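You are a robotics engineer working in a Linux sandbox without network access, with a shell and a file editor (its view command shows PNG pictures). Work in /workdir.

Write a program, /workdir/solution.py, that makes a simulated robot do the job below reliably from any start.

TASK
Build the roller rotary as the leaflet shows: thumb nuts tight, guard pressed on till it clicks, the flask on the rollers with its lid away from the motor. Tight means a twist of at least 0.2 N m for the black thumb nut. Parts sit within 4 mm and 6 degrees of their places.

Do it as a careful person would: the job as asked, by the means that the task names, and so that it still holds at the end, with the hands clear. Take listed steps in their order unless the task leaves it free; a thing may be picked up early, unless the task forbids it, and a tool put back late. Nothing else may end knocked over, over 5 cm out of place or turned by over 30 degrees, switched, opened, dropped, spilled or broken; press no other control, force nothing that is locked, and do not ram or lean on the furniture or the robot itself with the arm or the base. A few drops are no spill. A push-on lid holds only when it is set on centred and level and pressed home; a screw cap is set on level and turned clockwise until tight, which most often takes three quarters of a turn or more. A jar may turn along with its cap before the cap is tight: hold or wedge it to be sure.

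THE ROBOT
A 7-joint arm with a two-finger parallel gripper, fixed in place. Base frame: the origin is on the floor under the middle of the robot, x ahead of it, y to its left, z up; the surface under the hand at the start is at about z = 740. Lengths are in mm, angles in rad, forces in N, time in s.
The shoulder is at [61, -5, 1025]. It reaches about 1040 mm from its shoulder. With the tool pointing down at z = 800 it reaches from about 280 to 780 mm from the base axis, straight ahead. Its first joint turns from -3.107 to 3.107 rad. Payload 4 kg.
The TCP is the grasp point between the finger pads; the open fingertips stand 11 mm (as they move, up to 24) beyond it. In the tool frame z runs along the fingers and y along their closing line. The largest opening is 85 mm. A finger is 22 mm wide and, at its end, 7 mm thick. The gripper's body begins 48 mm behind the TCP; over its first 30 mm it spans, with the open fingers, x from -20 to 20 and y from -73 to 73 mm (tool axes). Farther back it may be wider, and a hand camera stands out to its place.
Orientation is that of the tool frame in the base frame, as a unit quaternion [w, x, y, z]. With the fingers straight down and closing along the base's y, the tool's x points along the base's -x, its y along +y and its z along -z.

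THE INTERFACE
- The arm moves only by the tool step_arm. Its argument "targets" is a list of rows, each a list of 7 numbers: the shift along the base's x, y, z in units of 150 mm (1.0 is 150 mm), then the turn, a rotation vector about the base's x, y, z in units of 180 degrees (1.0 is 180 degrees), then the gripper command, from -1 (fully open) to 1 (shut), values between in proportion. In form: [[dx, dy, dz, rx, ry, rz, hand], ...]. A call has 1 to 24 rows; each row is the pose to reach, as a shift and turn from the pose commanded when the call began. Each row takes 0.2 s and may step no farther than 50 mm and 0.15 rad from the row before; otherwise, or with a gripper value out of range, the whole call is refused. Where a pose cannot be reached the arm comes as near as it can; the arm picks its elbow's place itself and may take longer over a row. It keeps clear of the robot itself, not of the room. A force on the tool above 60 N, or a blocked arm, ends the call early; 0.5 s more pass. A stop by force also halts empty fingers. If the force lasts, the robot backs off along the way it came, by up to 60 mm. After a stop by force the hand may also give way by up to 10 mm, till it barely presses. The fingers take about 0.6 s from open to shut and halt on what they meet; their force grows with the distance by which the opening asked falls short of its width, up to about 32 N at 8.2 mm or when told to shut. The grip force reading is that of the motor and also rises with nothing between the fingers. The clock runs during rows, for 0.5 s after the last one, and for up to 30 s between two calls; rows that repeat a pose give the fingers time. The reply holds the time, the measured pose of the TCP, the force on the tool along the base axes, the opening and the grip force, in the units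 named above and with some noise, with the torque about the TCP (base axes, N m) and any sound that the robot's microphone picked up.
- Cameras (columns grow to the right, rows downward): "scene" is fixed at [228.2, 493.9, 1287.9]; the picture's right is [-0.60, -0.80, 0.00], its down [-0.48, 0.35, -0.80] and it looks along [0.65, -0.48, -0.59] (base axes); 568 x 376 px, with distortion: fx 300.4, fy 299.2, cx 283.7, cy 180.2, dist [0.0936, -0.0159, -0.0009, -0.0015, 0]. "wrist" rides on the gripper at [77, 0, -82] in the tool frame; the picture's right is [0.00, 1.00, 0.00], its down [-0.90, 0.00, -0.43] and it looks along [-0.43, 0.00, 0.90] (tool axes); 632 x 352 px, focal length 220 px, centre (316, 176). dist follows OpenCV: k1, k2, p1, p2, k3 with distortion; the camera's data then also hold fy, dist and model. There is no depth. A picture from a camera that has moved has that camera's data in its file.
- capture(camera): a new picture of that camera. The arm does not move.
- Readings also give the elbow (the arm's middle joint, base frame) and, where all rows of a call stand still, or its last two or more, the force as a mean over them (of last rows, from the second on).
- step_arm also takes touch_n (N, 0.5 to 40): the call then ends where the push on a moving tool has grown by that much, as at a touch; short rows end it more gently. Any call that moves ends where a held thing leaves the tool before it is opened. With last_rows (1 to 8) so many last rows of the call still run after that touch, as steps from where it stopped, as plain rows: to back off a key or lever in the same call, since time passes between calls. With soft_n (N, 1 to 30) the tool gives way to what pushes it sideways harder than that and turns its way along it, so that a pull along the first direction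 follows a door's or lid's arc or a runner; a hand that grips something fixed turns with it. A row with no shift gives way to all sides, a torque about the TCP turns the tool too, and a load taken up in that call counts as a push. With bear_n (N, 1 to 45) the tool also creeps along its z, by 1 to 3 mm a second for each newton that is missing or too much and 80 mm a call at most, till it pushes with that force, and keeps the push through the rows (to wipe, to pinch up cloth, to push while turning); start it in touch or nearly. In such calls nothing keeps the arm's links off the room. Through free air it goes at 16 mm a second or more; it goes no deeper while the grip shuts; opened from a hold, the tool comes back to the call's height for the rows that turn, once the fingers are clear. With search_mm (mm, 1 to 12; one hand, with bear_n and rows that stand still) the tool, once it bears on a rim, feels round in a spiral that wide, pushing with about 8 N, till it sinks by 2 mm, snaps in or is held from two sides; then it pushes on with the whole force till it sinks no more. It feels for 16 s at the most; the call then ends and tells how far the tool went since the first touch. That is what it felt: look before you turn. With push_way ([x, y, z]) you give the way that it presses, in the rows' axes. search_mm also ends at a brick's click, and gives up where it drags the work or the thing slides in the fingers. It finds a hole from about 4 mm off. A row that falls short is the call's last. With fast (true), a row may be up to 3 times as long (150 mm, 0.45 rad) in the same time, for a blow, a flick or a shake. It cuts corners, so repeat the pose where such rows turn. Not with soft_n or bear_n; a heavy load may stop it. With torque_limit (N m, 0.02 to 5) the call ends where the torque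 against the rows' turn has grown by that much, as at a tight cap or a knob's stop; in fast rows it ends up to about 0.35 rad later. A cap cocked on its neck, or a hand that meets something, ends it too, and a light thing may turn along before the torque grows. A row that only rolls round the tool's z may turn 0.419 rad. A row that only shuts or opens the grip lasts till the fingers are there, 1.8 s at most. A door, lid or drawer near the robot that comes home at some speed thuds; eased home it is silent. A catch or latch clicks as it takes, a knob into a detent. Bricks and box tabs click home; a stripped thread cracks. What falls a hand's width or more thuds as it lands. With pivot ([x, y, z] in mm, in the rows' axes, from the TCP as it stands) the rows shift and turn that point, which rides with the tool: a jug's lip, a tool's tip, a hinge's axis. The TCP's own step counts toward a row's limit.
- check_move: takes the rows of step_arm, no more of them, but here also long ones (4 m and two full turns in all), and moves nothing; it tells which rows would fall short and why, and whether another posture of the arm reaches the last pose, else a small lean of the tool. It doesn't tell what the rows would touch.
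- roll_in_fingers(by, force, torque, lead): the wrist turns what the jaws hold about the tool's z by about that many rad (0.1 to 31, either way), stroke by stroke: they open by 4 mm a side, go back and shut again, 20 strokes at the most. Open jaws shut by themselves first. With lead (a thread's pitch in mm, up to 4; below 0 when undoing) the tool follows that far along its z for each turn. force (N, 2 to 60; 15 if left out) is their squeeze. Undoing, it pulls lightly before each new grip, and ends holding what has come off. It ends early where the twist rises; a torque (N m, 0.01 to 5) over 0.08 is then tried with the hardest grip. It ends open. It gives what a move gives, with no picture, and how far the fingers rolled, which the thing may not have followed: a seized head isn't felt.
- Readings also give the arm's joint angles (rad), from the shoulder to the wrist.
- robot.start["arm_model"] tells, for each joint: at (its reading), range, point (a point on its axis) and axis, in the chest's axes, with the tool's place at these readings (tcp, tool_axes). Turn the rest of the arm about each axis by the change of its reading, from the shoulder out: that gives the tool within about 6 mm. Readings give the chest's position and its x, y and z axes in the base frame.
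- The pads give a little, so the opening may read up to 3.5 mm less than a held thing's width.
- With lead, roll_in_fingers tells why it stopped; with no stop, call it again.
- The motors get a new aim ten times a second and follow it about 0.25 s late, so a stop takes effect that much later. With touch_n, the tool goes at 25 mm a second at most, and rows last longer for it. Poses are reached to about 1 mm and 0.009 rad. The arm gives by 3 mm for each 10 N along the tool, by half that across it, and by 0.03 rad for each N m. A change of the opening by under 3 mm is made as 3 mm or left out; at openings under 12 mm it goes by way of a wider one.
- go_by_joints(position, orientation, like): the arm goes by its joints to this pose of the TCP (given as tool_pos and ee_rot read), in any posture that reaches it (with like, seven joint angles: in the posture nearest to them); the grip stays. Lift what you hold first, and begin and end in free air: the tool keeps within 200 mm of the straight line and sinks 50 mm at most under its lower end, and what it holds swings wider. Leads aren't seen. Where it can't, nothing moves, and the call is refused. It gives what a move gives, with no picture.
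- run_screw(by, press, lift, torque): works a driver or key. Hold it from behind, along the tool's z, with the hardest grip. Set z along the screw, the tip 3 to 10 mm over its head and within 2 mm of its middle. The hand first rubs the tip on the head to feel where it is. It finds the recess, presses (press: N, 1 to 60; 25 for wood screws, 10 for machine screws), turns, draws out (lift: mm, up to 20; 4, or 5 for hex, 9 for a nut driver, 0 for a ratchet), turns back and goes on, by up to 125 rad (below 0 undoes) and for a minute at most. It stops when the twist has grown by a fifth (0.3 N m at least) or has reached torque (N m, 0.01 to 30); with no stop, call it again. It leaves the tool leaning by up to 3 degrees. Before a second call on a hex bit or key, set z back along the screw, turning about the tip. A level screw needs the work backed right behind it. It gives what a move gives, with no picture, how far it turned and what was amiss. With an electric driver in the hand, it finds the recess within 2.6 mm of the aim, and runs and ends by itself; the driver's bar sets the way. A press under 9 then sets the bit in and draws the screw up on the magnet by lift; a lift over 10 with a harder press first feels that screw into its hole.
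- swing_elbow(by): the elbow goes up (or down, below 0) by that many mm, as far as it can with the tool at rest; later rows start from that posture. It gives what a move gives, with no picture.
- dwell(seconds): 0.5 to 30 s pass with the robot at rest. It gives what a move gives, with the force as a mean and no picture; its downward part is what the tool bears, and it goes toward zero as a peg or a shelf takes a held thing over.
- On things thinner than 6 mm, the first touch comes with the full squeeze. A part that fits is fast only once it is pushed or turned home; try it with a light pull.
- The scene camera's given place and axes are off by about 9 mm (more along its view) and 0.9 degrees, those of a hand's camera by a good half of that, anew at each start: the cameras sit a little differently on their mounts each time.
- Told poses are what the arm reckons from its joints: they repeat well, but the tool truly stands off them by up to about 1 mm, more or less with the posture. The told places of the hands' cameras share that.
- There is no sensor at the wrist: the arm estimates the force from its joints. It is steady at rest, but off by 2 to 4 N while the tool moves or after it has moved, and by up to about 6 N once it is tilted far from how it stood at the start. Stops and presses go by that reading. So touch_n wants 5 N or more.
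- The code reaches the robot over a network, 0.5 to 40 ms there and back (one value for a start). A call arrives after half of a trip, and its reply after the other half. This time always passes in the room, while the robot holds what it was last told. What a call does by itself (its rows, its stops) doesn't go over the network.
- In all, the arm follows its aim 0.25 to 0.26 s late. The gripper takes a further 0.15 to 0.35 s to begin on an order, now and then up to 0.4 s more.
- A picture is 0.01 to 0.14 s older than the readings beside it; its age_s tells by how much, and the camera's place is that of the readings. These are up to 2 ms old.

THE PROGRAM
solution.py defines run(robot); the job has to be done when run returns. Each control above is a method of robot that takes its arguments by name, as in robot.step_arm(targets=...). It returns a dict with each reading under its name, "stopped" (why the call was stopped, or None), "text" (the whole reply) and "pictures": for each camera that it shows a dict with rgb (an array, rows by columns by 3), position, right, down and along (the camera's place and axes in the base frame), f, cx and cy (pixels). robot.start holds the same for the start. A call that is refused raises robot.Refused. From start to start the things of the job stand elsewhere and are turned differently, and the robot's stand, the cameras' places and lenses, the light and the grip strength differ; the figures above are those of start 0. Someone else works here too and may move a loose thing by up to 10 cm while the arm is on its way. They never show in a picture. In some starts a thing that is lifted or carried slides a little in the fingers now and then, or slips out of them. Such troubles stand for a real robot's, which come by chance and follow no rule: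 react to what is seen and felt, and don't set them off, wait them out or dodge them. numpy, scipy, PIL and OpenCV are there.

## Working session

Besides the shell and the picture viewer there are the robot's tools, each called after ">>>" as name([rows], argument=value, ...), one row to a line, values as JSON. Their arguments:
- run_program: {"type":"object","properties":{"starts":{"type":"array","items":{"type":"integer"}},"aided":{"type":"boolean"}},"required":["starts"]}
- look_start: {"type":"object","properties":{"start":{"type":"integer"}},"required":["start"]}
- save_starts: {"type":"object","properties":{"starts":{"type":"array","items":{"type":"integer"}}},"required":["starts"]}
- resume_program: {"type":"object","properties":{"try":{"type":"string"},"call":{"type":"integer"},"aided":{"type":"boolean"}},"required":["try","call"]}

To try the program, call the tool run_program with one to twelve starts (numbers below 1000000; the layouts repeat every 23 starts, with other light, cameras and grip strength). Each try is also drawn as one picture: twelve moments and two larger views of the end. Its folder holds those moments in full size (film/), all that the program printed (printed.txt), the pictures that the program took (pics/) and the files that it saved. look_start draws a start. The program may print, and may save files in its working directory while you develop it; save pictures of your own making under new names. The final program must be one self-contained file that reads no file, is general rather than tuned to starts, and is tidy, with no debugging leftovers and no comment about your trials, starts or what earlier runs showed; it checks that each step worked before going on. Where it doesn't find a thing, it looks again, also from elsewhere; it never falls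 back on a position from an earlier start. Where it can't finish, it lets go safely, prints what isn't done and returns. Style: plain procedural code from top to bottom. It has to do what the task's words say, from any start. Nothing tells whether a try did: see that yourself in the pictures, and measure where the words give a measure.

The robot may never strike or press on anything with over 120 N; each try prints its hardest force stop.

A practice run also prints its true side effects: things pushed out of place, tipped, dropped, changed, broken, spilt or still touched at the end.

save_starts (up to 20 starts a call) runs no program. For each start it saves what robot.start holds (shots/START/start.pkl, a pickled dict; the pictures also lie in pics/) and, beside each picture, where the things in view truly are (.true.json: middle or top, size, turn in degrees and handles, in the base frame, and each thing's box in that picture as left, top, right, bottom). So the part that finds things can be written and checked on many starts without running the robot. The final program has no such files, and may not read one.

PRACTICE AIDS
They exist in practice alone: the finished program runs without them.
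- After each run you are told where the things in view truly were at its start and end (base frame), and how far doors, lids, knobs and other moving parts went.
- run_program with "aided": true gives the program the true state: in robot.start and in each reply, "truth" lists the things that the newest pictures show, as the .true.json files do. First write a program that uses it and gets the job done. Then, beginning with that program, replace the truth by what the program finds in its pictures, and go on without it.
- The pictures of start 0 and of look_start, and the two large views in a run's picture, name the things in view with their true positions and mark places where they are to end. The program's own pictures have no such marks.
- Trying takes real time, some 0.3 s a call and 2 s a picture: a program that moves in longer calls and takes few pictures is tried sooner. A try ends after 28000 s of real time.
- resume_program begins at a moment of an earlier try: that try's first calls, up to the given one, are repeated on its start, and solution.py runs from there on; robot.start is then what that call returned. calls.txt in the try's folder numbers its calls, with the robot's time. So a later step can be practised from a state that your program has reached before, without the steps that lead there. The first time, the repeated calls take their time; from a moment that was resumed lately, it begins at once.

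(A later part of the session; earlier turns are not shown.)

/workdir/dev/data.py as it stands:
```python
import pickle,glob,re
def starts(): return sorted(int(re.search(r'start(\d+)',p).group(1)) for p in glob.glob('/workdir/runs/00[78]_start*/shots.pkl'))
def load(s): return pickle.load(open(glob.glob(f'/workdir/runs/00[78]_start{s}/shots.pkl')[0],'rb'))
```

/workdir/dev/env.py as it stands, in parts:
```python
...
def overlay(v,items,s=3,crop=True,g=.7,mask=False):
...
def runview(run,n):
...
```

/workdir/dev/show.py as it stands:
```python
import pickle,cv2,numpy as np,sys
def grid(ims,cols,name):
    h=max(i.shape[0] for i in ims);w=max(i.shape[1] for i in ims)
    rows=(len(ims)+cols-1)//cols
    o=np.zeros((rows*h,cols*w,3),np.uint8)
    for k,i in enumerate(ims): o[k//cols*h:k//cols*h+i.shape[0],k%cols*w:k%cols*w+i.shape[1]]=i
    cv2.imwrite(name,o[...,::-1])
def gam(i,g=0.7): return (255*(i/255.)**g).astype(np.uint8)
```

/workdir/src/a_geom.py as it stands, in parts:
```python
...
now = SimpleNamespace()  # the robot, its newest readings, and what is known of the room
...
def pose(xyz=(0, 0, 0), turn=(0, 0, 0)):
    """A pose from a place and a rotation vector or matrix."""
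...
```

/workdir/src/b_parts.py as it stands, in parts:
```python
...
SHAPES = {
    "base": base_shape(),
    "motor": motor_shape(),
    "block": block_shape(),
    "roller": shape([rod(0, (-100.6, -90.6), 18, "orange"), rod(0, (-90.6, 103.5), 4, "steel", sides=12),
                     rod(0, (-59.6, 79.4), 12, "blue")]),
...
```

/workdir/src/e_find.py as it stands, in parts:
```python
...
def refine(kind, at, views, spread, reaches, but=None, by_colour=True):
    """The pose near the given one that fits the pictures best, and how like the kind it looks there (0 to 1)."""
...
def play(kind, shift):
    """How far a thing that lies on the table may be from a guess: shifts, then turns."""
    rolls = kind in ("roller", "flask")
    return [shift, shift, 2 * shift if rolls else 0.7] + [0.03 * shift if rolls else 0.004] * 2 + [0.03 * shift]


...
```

>>> run_program(starts=[162,165,168,171,174,177], aided=true)

```text
start 162: the program ran to its end; ended at 1112 s after 642 calls; force stops 0; side effects: none; picture: runs/026_start162/film.png
truly, at the start (base frame, mm): rotary base middle [618.0, 106.0, 780.0], turned -77.0 degrees; drive motor middle [352.0, 1.0, 761.0], turned 167.0 degrees; bearing block middle [624.0, -228.0, 765.0], turned 57.0 degrees; keeper bar middle [510.0, -126.0, 745.0], turned -155.0 degrees; bearing block middle [369.0, -189.0, 765.0], turned 99.0 degrees; keeper bar middle [454.0, 19.0, 745.0], turned -34.0 degrees; blue roller middle [529.0, 453.0, 765.0], turned -92.0 degrees; blue roller middle [591.0, 450.0, 765.0], turned -92.0 degrees; steel flask middle [773.0, 437.0, 767.0], turned 21.0 degrees; black thumb nut middle [449.0, 380.0, 750.0], turned 20.0 degrees; black thumb nut middle [385.0, 96.0, 750.0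], turned -24.0 degrees; black thumb nut middle [471.0, 159.0, 750.0], turned -102.0 degrees; black thumb nut middle [464.0, 226.0, 750.0], turned -6.0 degrees; wheel guard middle [471.0, -319.0, 751.0], turned 178.0 degrees
truly, at the end (base frame, mm): rotary base middle [618.0, 106.0, 780.0], turned -77.0 degrees; drive motor middle [597.0, 201.0, 773.0], turned -78.0 degrees; bearing block middle [608.0, 152.0, 777.0], turned -167.0 degrees; keeper bar middle [644.0, -8.0, 807.0], turned -167.0 degrees; bearing block middle [644.0, -8.0, 777.0], turned 13.0 degrees; keeper bar middle [607.0, 151.0, 807.0], turned 13.0 degrees; blue roller middle [644.0, 85.0, 793.0], turned -77.0 degrees; blue roller middle [603.0, 76.0, 793.0], turned -77.0 degrees; steel flask middle [626.0, 70.0, 826.0], turned -77.0 degrees; black thumb nut middle [449.0, 380.0, 750.0], turned 20.0 degrees; black thumb nut middle [566.0, 142.0, 829.0], turned -80.0 degrees; black thumb nut middle [422.0, 172.0, 750.0], turned -76.0 degrees; black thumb nut middle [650.0, 161.0, 829.0], turned -178.0 degrees; wheel guard middle [602.0, 178.0, 785.0], turned -77.0 degrees; rotary leaflet middle [856.0, 79.0, 873.0], turned -84.0 degrees; roller rest middle [597.0, 448.0, 749.0], turned -92.0 degrees
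truly, parts that move: brown gift box left lid wing turns from 90 (shut) to 0 (open) degrees: 0 at the start, 0 to 0 on the way, 0 at the end; brown gift box lid flap turns from 90 (shut) to 0 (open) degrees: 0 at the start, 0 to 0 on the way, 0 at the end
Trouble with the motor in its pocket: staged drop.
Trouble with a bearing block on its studs: staged drop.
Trouble with a bearing block on its studs: the block is not where it was.
Trouble with a bearing block on its studs: staged drop.
Trouble with a roller in its notches: staged drop.
Trouble with a roller in its notches: staged drop.
Trouble with a roller in its notches: the roller lay where it could not be grasped.
Trouble with a keeper bar on its studs: staged drop.
Trouble with a keeper bar on its studs: staged drop.
Trouble with a thumb nut tight: staged drop.
Trouble with a thumb nut tight: staged drop.
Trouble with the guard clicked on: staged drop.
Trouble with the flask on the rollers: no free way was found for the hand.

start 165: the program ran to its end; ended at 1568 s after 914 calls; force stops 0; side effects: none; picture: runs/026_start165/film.png
truly, at the start (base frame, mm): rotary base middle [708.0, 164.0, 780.0], turned -104.0 degrees; drive motor middle [537.0, -256.0, 761.0], turned -110.0 degrees; bearing block middle [405.0, -143.0, 765.0], turned 142.0 degrees; keeper bar middle [604.0, -102.0, 745.0], turned -70.0 degrees; bearing block middle [514.0, 94.0, 765.0], turned -59.0 degrees; keeper bar middle [695.0, -224.0, 745.0], turned -91.0 degrees; blue roller middle [640.0, 505.0, 765.0], turned -99.0 degrees; blue roller middle [383.0, 294.0, 755.0], turned -89.0 degrees; steel flask middle [863.0, 475.0, 767.0], turned 151.0 degrees; black thumb nut middle [578.0, 242.0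, 750.0], turned 101.0 degrees; black thumb nut middle [478.0, 301.0, 750.0], turned -74.0 degrees; black thumb nut middle [733.0, 353.0, 750.0], turned -118.0 degrees; black thumb nut middle [781.0, -34.0, 750.0], turned 47.0 degrees; wheel guard middle [388.0, 88.0, 751.0], turned 91.0 degrees
truly, at the end (base frame, mm): rotary base middle [708.0, 164.0, 780.0], turned -104.0 degrees; drive motor middle [732.0, 258.0, 773.0], turned -103.0 degrees; bearing block middle [680.0, 51.0, 777.0], turned 166.0 degrees; keeper bar middle [719.0, 210.0, 807.0], turned -14.0 degrees; bearing block middle [720.0, 210.0, 777.0], turned -14.0 degrees; keeper bar middle [679.0, 51.0, 807.0], turned -14.0 degrees; blue roller middle [723.0, 137.0, 793.0], turned -104.0 degrees; blue roller middle [682.0, 147.0, 793.0], turned -104.0 degrees; steel flask middle [699.0, 130.0, 826.0], turned -104.0 degrees; black thumb nut middle [595.0, 451.0, 753.0], turned -73.0 degrees; black thumb nut middle [761.0, 199.0, 829.0], turned 123.0 degrees; black thumb nut middle [677.0, 220.0, 829.0], turned 42.0 degrees; wheel guard middle [491.0, 179.0, 773.0], turned 106.0 degrees; rotary leaflet middle [925.0, 137.0, 873.0], turned -94.0 degrees; roller rest middle [707.0, 492.0, 749.0], turned -99.0 degrees
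truly, parts that move: brown gift box lid flap turns from 90 (shut) to 0 (open) degrees: 0 at the start, 0 to 0 on the way, 0 at the end; brown gift box left lid wing turns from 90 (shut) to 0 (open) degrees: 0 at the start, 0 to 0 on the way, 0 at the end; brown gift box left back ear turns from 90 (shut) to 0 (open) degrees: 0 at the start, 0 to 0 on the way, 0 at the end; brown gift box lid turns from 90 (shut) to 0 (open) degrees: 0 at the start, 0 to 0 on the way, 0 at the end
Trouble with the motor in its pocket: staged drop.
Trouble with a bearing block on its studs: staged drop.
Trouble with a bearing block on its studs: the block is not where it was.
Trouble with a bearing block on its studs: the block is not where it was.
Trouble with a bearing block on its studs: the block can't be brought to its seat as it is held.
Trouble with a bearing block on its studs: staged drop.
Trouble with a bearing block on its studs: the block does not sit in the fingers as it should.
Trouble with a bearing block on its studs: the arm was stopped on its way (stopped in row 15: the held thing left the tool; the commanded pose is now the measured one).
Trouble with a roller in its notches: staged drop.
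Trouble with a roller in its notches: staged drop.
Trouble with a keeper bar on its studs: staged drop.
Trouble with a keeper bar on its studs: staged drop.
Trouble with a keeper bar on its studs: the bar lay where it could not be grasped.
Trouble with a thumb nut tight: staged drop.
Trouble with a thumb nut tight: staged drop.
Trouble with the guard clicked on: no free way was found for the hand.
Trouble with the guard clicked on: the guard did not come up (stopped in row 5: the held thing left the tool; the commanded pose is now the measured one).
Trouble with the guard clicked on: the guard does not go into its seat.
Trouble with the guard clicked on: the guard does not go into its seat.
Trouble with the guard clicked on: the guard does not go into its seat.
Trouble with the guard clicked on: the guard does not go into its seat.
Trouble with the guard clicked on: the guard does not go into its seat.
Trouble with the guard clicked on: the guard does not go into its seat.
Trouble with the guard clicked on: the guard does not go into its seat.
Trouble with the guard clicked on: the guard does not go into its seat.
FAILED the guard clicked on was tried 10 times
Trouble with the flask on the rollers: staged drop.

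start 168: the program ran to its end; ended at 1135 s after 663 calls; force stops 0; side effects: none; picture: runs/026_start168/film.png
truly, at the start (base frame, mm): rotary base middle [661.0, 130.0, 780.0], turned -88.0 degrees; drive motor middle [526.0, -75.0, 761.0], turned -72.0 degrees; bearing block middle [666.0, -78.0, 765.0], turned -1.0 degrees; keeper bar middle [793.0, -174.0, 745.0], turned 2.0 degrees; bearing block middle [691.0, -134.0, 765.0], turned 1.0 degrees; keeper bar middle [727.0, -256.0, 745.0], turned 138.0 degrees; blue roller middle [433.0, 289.0, 755.0], turned 112.0 degrees; blue roller middle [664.0, 402.0, 765.0], turned -94.0 degrees; steel flask middle [793.0, 477.0, 767.0], turned 141.0 degrees; black thumb nut middle [761.0, -32.0, 750.0], turned -46.0 degrees; black thumb nut middle [647.0, -178.0, 750.0], turned 155.0 degrees; black thumb nut middle [586.0, -191.0, 750.0], turned -12.0 degrees; black thumb nut middle [536.0, 85.0, 750.0], turned 63.0 degrees; wheel guard middle [550.0, -322.0, 751.0], turned 126.0 degrees
truly, at the end (base frame, mm): rotary base middle [661.0, 130.0, 780.0], turned -88.0 degrees; drive motor middle [657.0, 227.0, 773.0], turned -88.0 degrees; bearing block middle [658.0, 177.0, 777.0], turned 2.0 degrees; keeper bar middle [665.0, 13.0, 807.0], turned 2.0 degrees; bearing block middle [665.0, 12.0, 777.0], turned 2.0 degrees; keeper bar middle [659.0, 177.0, 808.0], turned -178.0 degrees; blue roller middle [640.0, 105.0, 793.0], turned -88.0 degrees; blue roller middle [682.0, 104.0, 793.0], turned -88.0 degrees; steel flask middle [662.0, 94.0, 826.0], turned -88.0 degrees; black thumb nut middle [781.0, 10.0, 753.0], turned 60.0 degrees; black thumb nut middle [647.0, -178.0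, 750.0], turned 155.0 degrees; black thumb nut middle [702.0, 178.0, 829.0], turned -117.0 degrees; black thumb nut middle [616.0, 175.0, 829.0], turned -74.0 degrees; wheel guard middle [658.0, 204.0, 785.0], turned -88.0 degrees; rotary leaflet middle [906.0, 181.0, 873.0], turned -94.0 degrees; roller rest middle [668.0, 401.0, 749.0], turned -94.0 degrees
truly, parts that move: brown gift box left lid wing turns from 90 (shut) to 0 (open) degrees: 0 at the start, 0 to 0 on the way, 0 at the end; brown gift box lid flap turns from 90 (shut) to 0 (open) degrees: 0 at the start, 0 to 0 on the way, 0 at the end; brown gift box left back ear turns from 90 (shut) to 0 (open) degrees: 0 at the start, 0 to 0 on the way, 0 at the end
Trouble with the motor in its pocket: staged drop.
Trouble with the motor in its pocket: the motor is not where it was.
Trouble with a bearing block on its studs: staged drop.
Trouble with a bearing block on its studs: staged drop.
Trouble with a roller in its notches: staged drop.
Trouble with a roller in its notches: staged drop.
Trouble with a keeper bar on its studs: the bar did not come up (stopped in row 6: the held thing left the tool; the commanded pose is now the measured one).
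Trouble with a keeper bar on its studs: staged drop.
Trouble with a keeper bar on its studs: the bar lay where it could not be grasped.
Trouble with a keeper bar on its studs: staged drop.
Trouble with a keeper bar on its studs: the bar lay where it could not be grasped.
Trouble with a thumb nut tight: staged drop.
Trouble with a thumb nut tight: staged drop.
Trouble with the guard clicked on: no free way was found for the hand.
Trouble with the flask on the rollers: staged drop.

start 171: the program ran to its end; ended at 1167 s after 648 calls; force stops 0; side effects: none; picture: runs/026_start171/film.png
truly, at the start (base frame, mm): rotary base middle [711.0, 12.0, 780.0], turned 77.0 degrees; drive motor middle [538.0, 150.0, 761.0], turned 99.0 degrees; bearing block middle [453.0, -37.0, 765.0], turned 165.0 degrees; keeper bar middle [563.0, -281.0, 745.0], turned 54.0 degrees; bearing block middle [537.0, -187.0, 765.0], turned 6.0 degrees; keeper bar middle [682.0, -394.0, 745.0], turned 71.0 degrees; blue roller middle [602.0, 393.0, 765.0], turned -116.0 degrees; blue roller middle [658.0, 365.0, 765.0], turned -116.0 degrees; steel flask middle [753.0, 392.0, 775.0], turned -130.0 degrees; black thumb nut middle [519.0, -95.0, 750.0], turned 178.0 degrees; black thumb nut middle [403.0, 221.0, 750.0], turned -109.0 degrees; black thumb nut middle [575.0, 78.0, 750.0], turned 32.0 degrees; black thumb nut middle [678.0, -242.0, 750.0], turned -4.0 degrees; wheel guard middle [780.0, -347.0, 751.0], turned 8.0 degrees; roller rest middle [662.0, 361.0, 749.0], turned -116.0 degrees
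truly, at the end (base frame, mm): rotary base middle [711.0, 12.0, 780.0], turned 77.0 degrees; drive motor middle [691.0, -83.0, 773.0], turned 77.0 degrees; bearing block middle [737.0, 126.0, 777.0], turned 167.0 degrees; keeper bar middle [701.0, -35.0, 807.0], turned -12.0 degrees; bearing block middle [702.0, -34.0, 777.0], turned -12.0 degrees; keeper bar middle [737.0, 126.0, 807.0], turned 167.0 degrees; blue roller middle [698.0, 43.0, 793.0], turned 78.0 degrees; blue roller middle [738.0, 32.0, 793.0], turned 78.0 degrees; steel flask middle [720.0, 45.0, 826.0], turned 78.0 degrees; black thumb nut middle [519.0, -95.0, 750.0], turned 178.0 degrees; black thumb nut middle [403.0, 221.0, 750.0], turned -109.0 degrees; black thumb nut middle [743.0, -44.0, 829.0], turned -111.0 degrees; black thumb nut middle [659.0, -25.0, 829.0], turned -105.0 degrees; wheel guard middle [695.0, -61.0, 785.0], turned 77.0 degrees; rotary leaflet middle [936.0, 50.0, 873.0], turned -92.0 degrees; roller rest middle [663.0, 361.0, 749.0], turned -116.0 degrees
truly, parts that move: brown gift box lid flap turns from 90 (shut) to 0 (open) degrees: 0 at the start, 0 to 0 on the way, 0 at the end; brown gift box lid turns from 90 (shut) to 0 (open) degrees: 0 at the start, 0 to 0 on the way, 0 at the end; brown gift box left lid wing turns from 90 (shut) to 0 (open) degrees: 0 at the start, 0 to 0 on the way, 0 at the end
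Trouble with the motor in its pocket: staged drop.
Trouble with a bearing block on its studs: staged drop.
Trouble with a bearing block on its studs: staged drop.
Trouble with a roller in its notches: staged drop.
Trouble with a roller in its notches: staged drop.
Trouble with a keeper bar on its studs: staged drop.
Trouble with a keeper bar on its studs: staged drop.
Trouble with a keeper bar on its studs: the bar lay where it could not be grasped.
Trouble with a thumb nut tight: staged drop.
Trouble with a thumb nut tight: staged drop.
Trouble with the guard clicked on: staged drop.
Trouble with the flask on the rollers: staged drop.

start 174: the program ran to its end; ended at 1217 s after 690 calls; force stops 0; side effects: none; picture: runs/026_start174/film.png
truly, at the start (base frame, mm): rotary base middle [606.0, 127.0, 780.0], turned -105.0 degrees; drive motor middle [721.0, -250.0, 761.0], turned 82.0 degrees; bearing block middle [538.0, -299.0, 765.0], turned 23.0 degrees; keeper bar middle [598.0, -227.0, 745.0], turned -1.0 degrees; bearing block middle [669.0, -113.0, 765.0], turned -47.0 degrees; keeper bar middle [355.0, -188.0, 745.0], turned 157.0 degrees; blue roller middle [559.0, 420.0, 765.0], turned -90.0 degrees; blue roller middle [348.0, 199.0, 755.0], turned 90.0 degrees; steel flask middle [821.0, 449.0, 767.0], turned -102.0 degrees; black thumb nut middle [627.0, 526.0, 750.0], turned 134.0 degrees; black thumb nut middle [467.0, -180.0, 750.0], turned 104.0 degrees; black thumb nut middle [486.0, -107.0, 750.0], turned -78.0 degrees; black thumb nut middle [407.0, 159.0, 750.0], turned 87.0 degrees; wheel guard middle [367.0, -81.0, 751.0], turned 46.0 degrees; roller rest middle [628.0, 418.0, 749.0], turned -90.0 degrees
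truly, at the end (base frame, mm): rotary base middle [606.0, 127.0, 780.0], turned -105.0 degrees; drive motor middle [632.0, 220.0, 773.0], turned -105.0 degrees; bearing block middle [618.0, 172.0, 777.0], turned -15.0 degrees; keeper bar middle [618.0, 173.0, 807.0], turned -15.0 degrees; bearing block middle [575.0, 14.0, 777.0], turned -15.0 degrees; keeper bar middle [575.0, 15.0, 807.0], turned 165.0 degrees; blue roller middle [620.0, 98.0, 793.0], turned -106.0 degrees; blue roller middle [579.0, 109.0, 793.0], turned -106.0 degrees; steel flask middle [821.0, 449.0, 767.0], turned -102.0 degrees; black thumb nut middle [627.0, 526.0, 750.0], turned 134.0 degrees; black thumb nut middle [660.0, 161.0, 829.0], turned 12.0 degrees; black thumb nut middle [577.0, 184.0, 829.0], turned 43.0 degrees; black thumb nut middle [522.0, 144.0, 753.0], turned 92.0 degrees; wheel guard middle [346.0, 473.0, 751.0], turned -115.0 degrees
truly, parts that move: brown gift box left lid wing turns from 90 (shut) to 0 (open) degrees: 0 at the start, 0 to 0 on the way, 0 at the end; brown gift box lid flap turns from 90 (shut) to 0 (open) degrees: 0 at the start, 0 to 0 on the way, 0 at the end; brown gift box lid turns from 90 (shut) to 0 (open) degrees: 0 at the start, 0 to 0 on the way, 0 at the end
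Trouble with the motor in its pocket: staged drop.
Trouble with a bearing block on its studs: staged drop.
Trouble with a bearing block on its studs: staged drop.
Trouble with a roller in its notches: staged drop.
Trouble with a roller in its notches: staged drop.
Trouble with a keeper bar on its studs: staged drop.
Trouble with a keeper bar on its studs: staged drop.
Trouble with a keeper bar on its studs: the bar lay where it could not be grasped.
Trouble with a thumb nut tight: staged drop.
Trouble with a thumb nut tight: staged drop.
Trouble with a thumb nut tight: the nut is not where it was.
Trouble with the guard clicked on: staged drop.
Trouble with the guard clicked on: the guard does not sit in the fingers as it should.
Trouble with the guard clicked on: the arm was stopped on its way (None).
Trouble with the guard clicked on: the arm was stopped on its way (None).
Trouble with the guard clicked on: the arm was stopped on its way (None).
Trouble with the guard clicked on: the arm was stopped on its way (None).
Trouble with the guard clicked on: the arm was stopped on its way (None).
Trouble with the guard clicked on: the arm was stopped on its way (None).
Trouble with the guard clicked on: the arm was stopped on its way (None).
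Trouble with the guard clicked on: the arm was stopped on its way (None).
FAILED the guard clicked on was tried 10 times
Trouble with the flask on the rollers: the arm was stopped on its way (None).
Trouble with the flask on the rollers: the arm was stopped on its way (None).
Trouble with the flask on the rollers: the arm was stopped on its way (None).
Trouble with the flask on the rollers: the arm was stopped on its way (None).
Trouble with the flask on the rollers: the arm was stopped on its way (None).
Trouble with the flask on the rollers: the arm was stopped on its way (None).
Trouble with the flask on the rollers: the arm was stopped on its way (None).
Trouble with the flask on the rollers: the arm was stopped on its way (None).
Trouble with the flask on the rollers: the arm was stopped on its way (None).
Trouble with the flask on the rollers: the arm was stopped on its way (None).
FAILED the flask on the rollers was tried 10 times

start 177: the program ran to its end; ended at 1465 s after 843 calls; force stops 0; side effects: none; picture: runs/026_start177/film.png
truly, at the start (base frame, mm): rotary base middle [608.0, 110.0, 780.0], turned -90.0 degrees; drive motor middle [718.0, -20.0, 761.0], turned -120.0 degrees; bearing block middle [544.0, -309.0, 765.0], turned 60.0 degrees; keeper bar middle [683.0, -168.0, 745.0], turned 146.0 degrees; bearing block middle [428.0, 8.0, 765.0], turned 61.0 degrees; keeper bar middle [401.0, -103.0, 745.0], turned 140.0 degrees; blue roller middle [545.0, 425.0, 765.0], turned -100.0 degrees; blue roller middle [606.0, 414.0, 765.0], turned -100.0 degrees; steel flask middle [448.0, 333.0, 767.0], turned 70.0 degrees; black thumb nut middle [717.0, 145.0, 750.0], turned -39.0 degrees; black thumb nut middle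 [550.0, -175.0, 750.0], turned 150.0 degrees; black thumb nut middle [502.0, 129.0, 750.0], turned 138.0 degrees; black thumb nut middle [504.0, -44.0, 750.0], turned 13.0 degrees; wheel guard middle [366.0, -227.0, 751.0], turned -173.0 degrees; roller rest middle [611.0, 412.0, 749.0], turned -100.0 degrees
truly, at the end (base frame, mm): rotary base middle [608.0, 110.0, 780.0], turned -90.0 degrees; drive motor middle [608.0, 206.0, 773.0], turned -90.0 degrees; bearing block middle [608.0, 157.0, 777.0], turned 180.0 degrees; keeper bar middle [608.0, 156.0, 807.0], turned 180.0 degrees; bearing block middle [607.0, -7.0, 777.0], turned 180.0 degrees; keeper bar middle [607.0, -7.0, 807.0], turned 180.0 degrees; blue roller middle [629.0, 85.0, 793.0], turned -90.0 degrees; blue roller middle [587.0, 85.0, 793.0], turned -90.0 degrees; steel flask middle [608.0, 75.0, 826.0], turned -90.0 degrees; black thumb nut middle [717.0, 145.0, 750.0], turned -39.0 degrees; black thumb nut middle [565.0, 157.0, 829.0], turned -81.0 degrees; black thumb nut middle [272.0, 603.0, 753.0], turned 124.0 degrees; black thumb nut middle [651.0, 157.0, 829.0], turned -82.0 degrees; wheel guard middle [608.0, 184.0, 785.0], turned -90.0 degrees; rotary leaflet middle [871.0, 100.0, 873.0], turned -89.0 degrees; roller rest middle [610.0, 411.0, 749.0], turned -101.0 degrees
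truly, parts that move: brown gift box lid flap turns from 90 (shut) to 0 (open) degrees: 0 at the start, 0 to 0 on the way, 0 at the end; brown gift box lid turns from 90 (shut) to 0 (open) degrees: 0 at the start, 0 to 0 on the way, 0 at the end; brown gift box left lid wing turns from 90 (shut) to 0 (open) degrees: 0 at the start, 0 to 0 on the way, 0 at the end
Trouble with the motor in its pocket: the motor is not where it was.
Trouble with the motor in its pocket: staged drop.
Trouble with a bearing block on its studs: staged drop.
Trouble with a bearing block on its studs: staged drop.
Trouble with a roller in its notches: staged drop.
Trouble with a roller in its notches: staged drop.
Trouble with a keeper bar on its studs: staged drop.
Trouble with a keeper bar on its studs: staged drop.
Trouble with a thumb nut tight: staged drop.
Trouble with a thumb nut tight: the fingers can't get at the nut.
Trouble with a thumb nut tight: staged drop.
Trouble with the guard clicked on: staged drop.
Trouble with the flask on the rollers: staged drop.
Trouble with the flask on the rollers: the flask is not where it was.
```

```bash
cd /workdir; grep -m1 -B42 -A12 'way (None)' runs/026_start174/log.txt | grep -v -e ' view ' -e ' stock ' | cut -c1-175; echo; echo 165; grep -m1 -B48 'guard does not go' runs/026_start165/log.txt | grep -e insert -e held -e route -e follow | cut -c1-140 | head -12;  echo 177; grep -m1 -B9 -A22 "can't get at" runs/026_start177/log.txt | grep -v -e ' send ' -e ' travel ' -e stock | cut -c1-140
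```

```text
[1088|1003] send 24 {} [-0.2   0.38 -0.1 ] [-5.65 -0.36 -5.33] F[2, 2, -1] w85.1 j[-0.3, 0.7, -1.4, 1.7, -2.5, -1.4, 0.5]  
[1089|1003] send 2 {} [-0.4   1.08 -0.7 ] [-4.24  1.41  0.  ] F[0, 1, -2] w85.1 j[-0.3, 0.7, -1.3, 1.7, -2.5, -1.4, 0.4]  
[1092|1006] admit nut [532. 145. 753.] 0.86
[1092|1006] admit guard [366. 206. 805.] 0.82
[1092|1009] route guard [366.48 206.39 805.49] stage [array([-119.16,  -39.24,   21.96]), array([120.  , -38.97, -22.5 ])] 24 11
[1098|1012] send 3 {} [-0.3   1.08 -0.8 ] [-4.24  1.41  0.  ] F[0, 0, -2] w23.9 j[0.3, 0.3, -0.3, 1.7, -3.0, -1.2, 1.0]  
[1098|1012] travel 0 50 0
[1104|1015] send 24 {} [-0.49  0.85 -0.1 ] [ 1.06 -2.52  5.1 ] F[1, -2, 1] w23.6 j[0.4, 0.8, -0.8, 1.3, -2.7, -1.9, 2.5]  
[1106|1016] send 10 {} [-0.2   1.22 -0.39] [-1.94 -2.22 -3.58] F[0, -2, 1] w23.9 j[0.6, 1.2, -0.7, 1.1, -2.6, -1.9, 2.9]  
[1107|1018] follow guard [ 0.02 -0.74 -0.56] [-0.01 -0.02  0.4 ] 0.79
[1108|1018] send 2 {} [-1.05  0.87  0.11] [-1.37 -4.42 -0.21] F[1, -1, 0] w23.9 j[0.6, 1.1, -0.7, 1.2, -2.6, -1.8, 2.9]  
[1111|1020] send 3 {'touch_n': 10} [-0.11 -0.27 -0.36] [-1.37 -4.42 -0.21] F[0, -1, 1] w23.6 j[0.5, 1.2, -0.7, 1.3, -2.5, -1.7, 2.9]  
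[1111|1020] follow guard [-0.1  -0.21  0.57] [-0.04 -0.03  0.06] 0.92
[1112|1022] send 3 {} [-0.11 -0.17 -0.46] [-1.37 -4.42 -0.21] F[0, -1, 0] w4.0 j[0.5, 1.2, -0.7, 1.3, -2.5, -1.7, 2.9]  
[1114|1024] send 6 {} [-0.51  0.63 -0.17] [ 0.22 -3.48 -0.87] F[2, -2, 0] w4.0 j[0.5, 1.0, -0.8, 1.3, -2.6, -1.8, 2.9]  
[1114|1024] travel 0 0 0
[1119|1029] send 24 {} [ 0.03  0.95 -0.23] [-1.83 -6.68  3.67] F[1, -2, -1] w4.0 j[1.1, 0.9, -0.0, 1.4, -2.5, -1.4, 0.7]  
[1120|1030] send 1 {} [-0.47  0.45  0.  ] [-2.5  -4.16  2.62] F[1, -1, -1] w4.0 j[1.1, 0.9, -0.0, 1.4, -2.5, -1.4, 0.6]  
[1120|1030] held 0.95 [ 0.52  0.25 -0.88] [-0.12 -0.19 -0.21]
[1121|1031] send 2 {} [-0.76  0.54 -0.61] [-2.68  1.89  2.23] F[2, -1, -1] w4.0 j[1.1, 1.0, -0.0, 1.4, -2.5, -1.4, 0.6]  
[1124|1033] send 5 {'touch_n': 6} [-0.46  0.54  1.79] [-2.68  1.89  2.23] F[2, -2, 3] w4.0 j[1.1, 1.1, -0.0, 1.4, -2.5, -1.3, 0.6]  
[1125|1035] send 3 {} [-0.46  0.54  1.79] [-2.68  1.89  2.23] F[2, -1, -1] w10.8 j[1.1, 1.1, -0.0, 1.4, -2.5, -1.3, 0.6]  
[1127|1036] send 5 {} [-0.24  0.8  -0.04] [0.23 3.23 3.44] F[2, -1, -2] w10.8 j[1.1, 1.0, -0.1, 1.3, -2.5, -1.4, 0.6]  
[1127|1038] route guard [377.86 307.97 750.91] stage [array([120.06,  38.79,  22.66]), array([-30.  ,  22.5 ,  38.97])] 11 24
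[1127|1038] travel 0 0 0
[1134|1042] send 16 {} [-0.06 -0.13 -0.22] [-3.43 -0.03  0.56] F[0, 2, -2] w10.8 j[-0.6, 1.2, -1.2, 1.9, -2.7, -0.8, 1.5]  
[1135|1043] follow guard [0.14 0.22 1.01] [-0.1  -0.23 -0.16] 0.94
[1136|1044] send 2 {} [-0.01  0.73 -0.48] [-3.43 -0.03  3.27] F[-2, 0, -2] w10.8 j[-0.5, 1.2, -1.0, 1.9, -2.9, -0.7, 1.7]  
[1138|1045] send 4 {'touch_n': 10} [-0.66  0.35  0.69] [-4.1   0.35  1.67] F[0, -1, -1] w10.8 j[-0.5, 1.2, -1.0, 2.0, -2.7, -0.6, 1.5]  
[1138|1046] follow guard [0.57 0.27 0.05] [ 0.23 -0.03 -0.17] 0.91
[1140|1047] send 3 {} [-0.56  0.15 -0.41] [-4.36 -1.63  2.9 ] F[0, -1, -1] w4.0 j[-0.5, 1.2, -1.0, 2.0, -2.7, -0.6, 1.5]  
[1142|1049] send 6 {} [-0.06 -0.15  0.33] [-6.62 -0.32  1.96] F[-1, 0, -2] w4.0 j[-0.5, 1.2, -1.2, 2.0, -2.7, -0.7, 1.3]  
[1142|1049] travel 0 0 0
[1147|1055] send 24 {} [-5.   -1.28 -0.6 ] [ -73.33   57.41 -132.54] F[0, 1, 0] w4.0 j[-0.0, 2.0, -2.5, 1.5, -1.7, -2.0, 3.1]  
[1148|1056] send 10 {} [-28.06 -12.25   0.5 ] [-604.4   399.24 -905.12] F[0, 0, -1] w4.0 j[-0.0, 2.0, -2.5, 1.5, -1.7, -2.0, 3.1]  
[1148|1056] TROUBLE the arm was stopped on its way (None)
[1150|1057] send 6 {} [-0.2  0.1  0.2] [0. 0. 0.] F[0, 0, -3] w4.0 j[-0.1, 1.9, -2.3, 1.5, -1.9, -1.9, 3.1]  
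[1150|1057] travel 0 0 0
[1151|1059] send 9 {} [ 2.    8.7  31.83] [-193.69  356.24   -6.77] F[0, 2, -1] w4.0 j[-0.1, 2.0, -2.6, 1.8, -1.7, -2.0, 3.1]  
[1151|1059] TROUBLE the arm was stopped on its way (None)
[1153|1061] send 6 {} [ 0.5 -0.7  0.2] [-0.61  1.21  1.97] F[-2, 1, -4] w4.0 j[-0.2, 1.9, -2.5, 1.8, -1.8, -1.9, 3.1]  
[1153|1061] travel 0 0 0
[1154|1062] send 7 {} [-0.8   4.5  62.83] [-98.59 179.24  -1.76] F[-1, 1, -2] w4.0 j[-0.0, 2.0, -2.7, 1.9, -1.6, -2.0, 3.1]  
[1154|1062] TROUBLE the arm was stopped on its way (None)
[1156|1064] send 6 {} [-0.1  0.1 -0.3] [0. 0. 0.] F[-2, 1, -2] w4.0 j[-0.2, 1.9, -2.5, 1.9, -1.7, -1.9, 3.1]  
[1156|1064] travel 0 0 0
[1157|1065] send 6 {} [-1.5  -0.9  92.63] [-24.7   53.03 -10.  ] F[-1, 1, -3] w4.0 j[-0.0, 2.0, -2.8, 2.0, -1.6, -2.0, 3.1]  
[1157|1065] TROUBLE the arm was stopped on its way (None)

165
[946|814] follow guard [-0.06 -0.27 -0.46] [ 0.05 -0.04  0.05] 1.00
[953|822] held 0.96 [ 0.5   0.02 -0.33] [0.   0.65 0.03]
[957|828] insert guard (0, 0) short 27.50 [0.65 0.4 ] ('TRUE', [-1.0, 0.8, 86.7])
[958|830] held 1.00 [ 0.27 -0.   -0.13] [ 0.01 -0.02 -0.05]
[962|836] insert guard (0.8, 0) short 14.00 [-0.52 -0.25] ('TRUE', [1.4, -0.7, 85.7])
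[964|839] held 0.94 [ 0.15  0.06 -0.1 ] [ 0.01  0.01 -0.02]
[968|846] insert guard (-1.5, 0) short 13.89 [ 0.34 -0.74] ('TRUE', [-0.1, 1.0, 87.7])
[970|849] held 0.95 [ 0.07  0.01 -0.06] [ 0.01 -0.02 -0.03]
[974|855] insert guard (2.2, 0) short 13.57 [0.22 0.54] ('TRUE', [-0.1, -3.1, 86.7])
[976|858] held 0.93 [ 0.15 -0.02 -0.09] [0.   0.02 0.05]
[980|864] insert guard (0, 1.5) short 14.14 [-0.69  0.12] ('TRUE', [0.9, 1.3, 86.7])
[981|866] held 0.97 [-0.16 -0.02  0.08] [ 0.   -0.22  0.01]
177
[948|856] insert nut (0, 0) short -0.67 [-0.73 -0.54] ('TRUE', [0.4, -1.0, 25.8])
[953|879] pull 0.00 F[1, 5, -2] w25.4 j[0.8, 0.9, 1.0, 1.5, -0.8, 1.2, -1.9]  
[957|893] TROUBLE the fingers can't get at the nut
[971|901] view 159 call 549
[978|904] view 160 call 552
[985|909] view 161 call 556
[987|911] view 162 call 558
[989|913] view 163 call 560
```

```bash
cd /workdir && python - <<'E'
import re,glob
for s in (174,177):
    L=open(f'runs/026_start{s}/log.txt').read().split('\n')
    for i,l in enumerate(L):
        m=re.search(r' j\[(.*?)\]',l)
        if m:
            j=eval(m[1])
            if j[5]<0 or abs(j[2])>0.9:
                print(s); print('\n'.join(re.sub(r'\[[^\[\]|]*\] \[[^\[\]]*\] F','F',x)[:135] for x in L[i-9:i+7] if ' stock ' not in x)); break
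import numpy as np
for d in sorted(glob.glob('runs/020_*')+glob.glob('runs/026_*')):
    J=np.array([eval(m) for m in re.findall(r' j\[(.*?)\]',open(d+'/log.txt').read())])
    print(d[5:],np.abs(J[:,2]).max(),J[:,5].min(),np.abs(J[:,4]).max(),end=' | ')
E
grep -m1 -B3 'insert guard (0.8' runs/026_start165/log.txt | head -1; grep -B8 -m1 'insert guard (0.8' runs/026_start165/log.txt | grep view; grep -A60 -m1 'STAGED nut' runs/026_start177/log.txt | grep -e STAGED -e admit -e TROUBLE -e route -e view | cut -c1-120 | head -8
```

```text
174
[274|277] view 44 call 140
[274|277] follow block [ 0.09 -0.1   0.34] [ 0.09  0.05 -0.06] 0.96
[275|277] send 2 {} F[-1, -1, 2] w70.5 j[-0.3, 1.4, -0.3, 0.4, 0.0, 2.0, -0.5]  
[278|278] send 4 {'touch_n': 10} F[1, -1, 2] w70.5 j[-0.3, 1.3, -0.3, 0.6, 0.0, 1.7, -0.5]  
[278|279] view 45 call 143
[278|279] follow block [-0.18 -0.34  0.94] [-0.02 -0.11 -0.02] 0.94
[280|281] send 3 {} F[0, -1, 2] w50.0 j[-0.3, 1.3, -0.3, 0.6, 0.0, 1.7, -0.5]  
[281|282] send 6 {} F[0, 0, -5] w50.0 j[-0.3, 1.2, -0.3, 0.6, -0.0, 1.9, -0.5]  
[281|282] travel 0 0 0
[287|288] send 24 {} F[-1, 0, -4] w50.0 j[-1.7, 1.3, -1.0, 1.1, 0.1, 1.5, 1.9]  
[289|291] view 46 call 148
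[289|291] held 0.99 [ 0.25  0.23 -0.05] [0.06 0.08 0.07]
[290|292] send 2 {} F[-2, -2, -3] w50.0 j[-1.4, 1.1, -0.2, 1.2, -0.5, 1.6, 2.4]  
[293|294] send 5 {'touch_n': 6} F[-1, 0, 1] w50.0 j[-1.4, 1.2, -0.2, 1.2, -0.5, 1.5, 2.5] stopped in row 5: the force on the tool chang
[294|295] send 3 {} F[-1, 0, 0] w70.5 j[-1.4, 1.2, -0.2, 1.2, -0.5, 1.5, 2.5]  
[296|296] send 5 {} F[0, 0, -3] w70.5 j[-1.4, 1.2, -0.2, 1.0, -0.5, 1.7, 2.4]  
177
[361|343] view 54 call 187
[361|343] follow block [-0.31  1.44 -0.05] [ 0.13 -0.01 -0.41] 0.90
[362|343] send 2 {} F[-2, 2, 3] w40.6 j[0.4, 1.0, 0.4, 1.1, -0.4, 1.7, 0.0]  
[365|345] send 4 {'touch_n': 10} F[-1, 2, 4] w40.6 j[0.4, 1.0, 0.4, 1.3, -0.4, 1.6, 0.1]  
[365|345] view 55 call 190
[365|345] follow block [-0.11 -0.19  0.04] [ 0.01 -0.05 -0.03] 0.95
[366|347] send 3 {} F[-1, 2, 5] w19.9 j[0.4, 1.0, 0.4, 1.3, -0.4, 1.6, 0.1]  
[368|349] send 6 {} F[-2, 2, -2] w19.9 j[0.4, 0.9, 0.4, 1.3, -0.4, 1.7, 0.0]  
[368|349] travel 0 0 0
[373|356] send 24 {} F[-1, 3, -3] w19.9 j[0.2, 1.4, 1.3, 1.0, -0.3, 1.4, -1.6]  
[376|359] view 56 call 195
[376|359] held 0.88 [ 0.17  0.12 -0.26] [-0.03  0.12  0.01]
[377|360] send 2 {} F[-1, 3, 1] w19.9 j[-0.0, 1.2, 0.4, 1.0, 0.5, 1.4, -2.0]  
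[379|363] send 5 {'touch_n': 6} F[-1, 3, 5] w19.9 j[-0.0, 1.2, 0.4, 1.0, 0.5, 1.3, -2.1]  
[382|365] send 3 {} F[0, 3, 3] w41.0 j[-0.0, 1.2, 0.4, 1.0, 0.5, 1.3, -2.1]  
[383|366] send 5 {} F[-1, 1, 0] w41.0 j[0.0, 1.2, 0.4, 0.9, 0.4, 1.4, -2.1]  
020_start138 0.9 0.3 0.7 | 020_start143 0.9 0.4 0.7 | 020_start146 0.8 0.3 0.9 | 020_start147 0.7 0.5 0.4 | 020_start149 0.9 0.3 1.2 | 020_start150 0.8 0.1 0.7 | 020_start151 1.0 0.4 0.8 | 020_start152 0.8 0.3 0.6 | 020_start154 1.0 0.3 0.7 | 020_start156 1.0 0.4 0.8 | 020_start157 1.0 0.4 1.0 | 020_start160 0.8 0.4 0.9 | 026_start162 1.1 0.3 1.5 | 026_start165 0.7 0.5 1.2 | 026_start168 0.7 0.3 1.2 | 026_start171 1.4 0.3 1.0 | 026_start174 2.8 -2.1 3.0 | 026_start177 1.3 0.4 1.1 | [958|830] base [ 0.09 -0.05 -0.82] 0.02 0.78
[958|830] view 133 call 549
[787|723] STAGED nut 23.96 [555.5  -51.56 740.03]
[787|723] TROUBLE staged drop
[794|727] view 135 call 454
[800|730] view 136 call 457
[800|731] admit nut [501. -83. 761.] 0.85
[808|735] view 137 call 461
[811|737] view 138 call 464
[813|739] view 139 call 466
```

```bash
cd /workdir && python - <<'E'
import re,glob
L=open(f'runs/026_start174/log.txt').read().split('\n')
for i,l in enumerate(L):
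    m=re.search(r' j\[(.*?)\]',l)
    if m and eval(m[1])[5]<0:
        print('\n'.join(re.sub(r'\[[^\[\]|]*\] \[[^\[\]]*\] F','F',x)[:150] for x in L[i-10:i+4] if ' stock ' not in x)); break
E
sed -n '/^\[787|/,/^\[1110|/p' runs/026_start177/log.txt | grep -e STAGED -e admit -e TROUBLE -e route -e drag | cut -c1-120 | head -12
cat > dev/q.py <<'E'
from env import *
a=runview('026_start165',133)
cv2.imwrite('a.png',cv2.resize(gam(a.rgb,.7),None,fx=1.6,fy=1.6)[...,::-1])
E
cd dev; python q.py
```

```text
[1043|962] follow guard [-0.21 -0.24 -1.33] [-0.   -0.17  0.29] 0.55
[1044|964] send 3 {} F[0, -1, -2] w4.0 j[0.9, 0.9, -0.0, 1.8, 1.1, 0.9, 0.5]  
[1046|966] send 6 {} F[2, 0, -3] w4.0 j[0.8, 0.8, -0.1, 1.8, 1.0, 1.0, 0.7]  
[1046|966] travel 25 0 1
[1051|971] send 24 {} F[-1, 2, -2] w4.0 j[-0.3, 0.6, -0.3, 1.5, 0.2, 1.0, 1.5]  
[1055|975] send 15 {} F[-1, 1, -2] w4.0 j[-1.0, 1.0, -0.5, 1.3, -0.4, 1.1, 2.0]  
[1055|975] view 161 call 599
[1055|976] TROUBLE the guard does not sit in the fingers as it should
[1057|977] send 6 {} F[-2, 0, -3] w4.0 j[-1.0, 0.9, -0.5, 1.3, -0.4, 1.2, 1.9]  
[1057|977] travel 0 0 0
[1060|981] send 13 {} F[0, 2, -2] w4.0 j[-0.9, 1.0, -1.4, 2.5, -1.0, -0.4, 2.0]  
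[1073|994] send 9 {'touch_n': 6} F[-1, 0, -1] w4.0 j[-0.9, 1.5, -1.5, 2.5, -0.9, -0.9, 2.3] stopped in row 9: the force on the tool changed by as much
[1075|995] send 3 {} F[-1, 0, -1] w23.9 j[-0.9, 1.5, -1.5, 2.5, -0.9, -0.9, 2.3]  
[1076|995] send 5 {} F[-2, 2, -2] w23.9 j[-0.9, 1.5, -1.5, 2.5, -1.0, -0.8, 2.3]  
[787|723] STAGED nut 23.96 [555.5  -51.56 740.03]
[787|723] TROUBLE staged drop
[800|731] admit nut [501. -83. 761.] 0.85
[832|761] admit nut [597.  21. 768.] 0.81
[832|763] route nut [501.67 -83.63 760.71] stage [array([120.46,   0.02,  -0.01]), array([165.,  -0.,   0.])] 46 46
[867|788] route nut [ 550.86 -148.64  761.37] stage [array([-104.98,   53.24,  -14.44]), array([120.  ,  30.31,  17.5 ])
[899|815] route nut [435.44 113.28 753.13] stage [array([-60.01, -39.02, -22.52]), array([-105.  ,   43.47,  -11.65])] 4
[931|840] route nut [ 549.28 -150.16  739.13] direct [array([164.94,   0.22,   0.14]), array([-165.04,    0.  ,   -0.  ]
[957|893] TROUBLE the fingers can't get at the nut
[1050|971] route nut [503.15 -41.33 739.95] direct [array([179.4 ,   0.08,  -0.03]), array([-165.06,    0.  ,   -0.  ])]
[1074|986] STAGED nut 43.98 [525.73 -11.56 740.03]
[1074|986] TROUBLE staged drop
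```

View /workdir/dev/a.png

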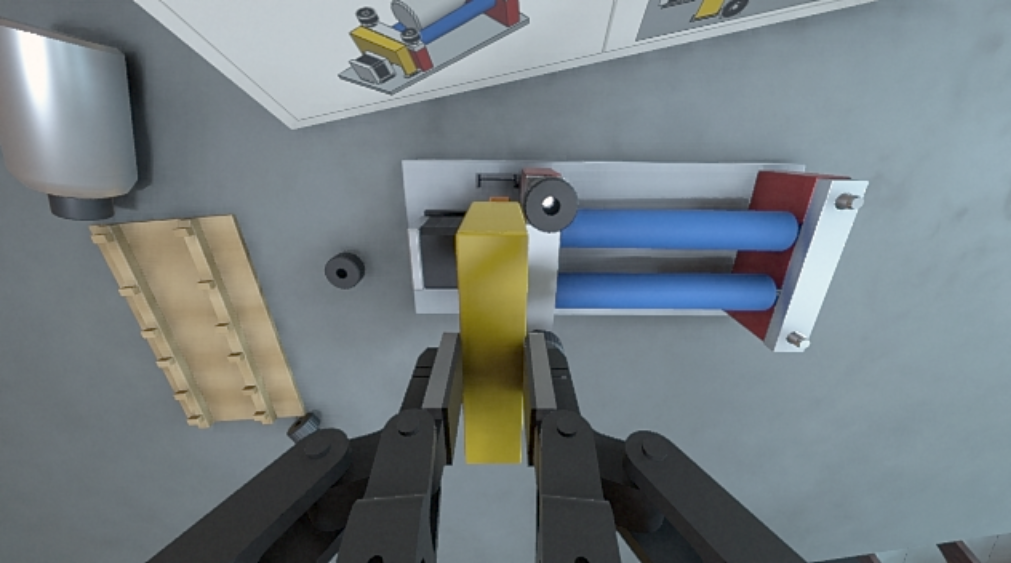

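```bash
cd /workdir && for s in 165 174 162 171 177; do grep -B7 'admit guard' runs/026_start$s/log.txt | grep -e view -e 'admit guard' | tail -n +1 | awk -v s=$s '/view/{v=v" "$3} /admit/{print s,v,$4,$5,$6,$7,$8; v=""}'; done; grep -B7 'admit guard' runs/020_start160/log.txt | grep -e view -e 'admit guard' | awk '/view/{v=v" "$3} /admit/{print 160,v,$4,$5,$6,$7,$8; v=""}'
```

```text
165  [389. 55. 750.] 0.87 
165  128 129 [469. 180. 740.] 0.76 
174  10 [399. -75. 751.] 0.90 
174  157 158 [481. 173. 752.] 0.62 
174  162 163 [366. 206. 805.] 0.82 
162  [ 504. -321. 751.] 0.86
162  135 136 [521. 169. 751.] 0.96 
171  [ 748. -351. 752.] 0.74
171  132 133 [ 665. -130. 767.] 0.84
177  [ 399. -224. 751.] 0.86
177  216 217 [383. 122. 751.] 0.89 
160  [ 584. -299. 751.] 0.86
160  64 65 [ 466. -191. 751.] 0.95
160  68 69 [ 466. -193. 751.] 0.99
```

```bash
cd /workdir && cat > dev/q.py <<'E'
from env import *
ims=[]
for run,ns in(('026_start165',(128,129)),('026_start174',(157,158)),('026_start174',(162,163)),('026_start171',(132,133))):
    V=[runview(run,n) for n in ns]; runview(run,ns[1]+1)
    g=[t for t in now.things if t.kind=='guard'][0]; body=SHAPES['guard']; mid=pose((0,0,33))
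    print(run,g.at[2,:3])
    for nm,T in(('same',pose()),('z180',pose(turn=Z*np.pi))):
        at=g.at@T
        a,l=refine('guard',at,V,play('guard',3),(5,3,2,2),g); a,m=refine('guard',at,V,play('guard',3),(5,3,2,2),g,False); print('  ',nm,round(l,2),round(m,2))
    ims+=[cv2.resize(overlay(v,[(body,g.at)],5),(300,300)) for v in V]
cv2.imwrite('a.png',np.vstack([np.hstack(ims[:4]),np.hstack(ims[4:])])[...,::-1])
E
cd dev; python q.py
```

```text
026_start165 [ 0. -0.  1.]
   same 0.76 0.76
   z180 0.94 0.94
026_start174 [-1.  0. -0.]
   same 0.65 0.65
   z180 0.48 0.49
026_start174 [ 0. -0. -1.]
   same 0.82 0.82
   z180 0.63 0.67
026_start171 [-0.77  0.39  0.5 ]
   same 0.84 0.85
   z180 0.73 0.74
```

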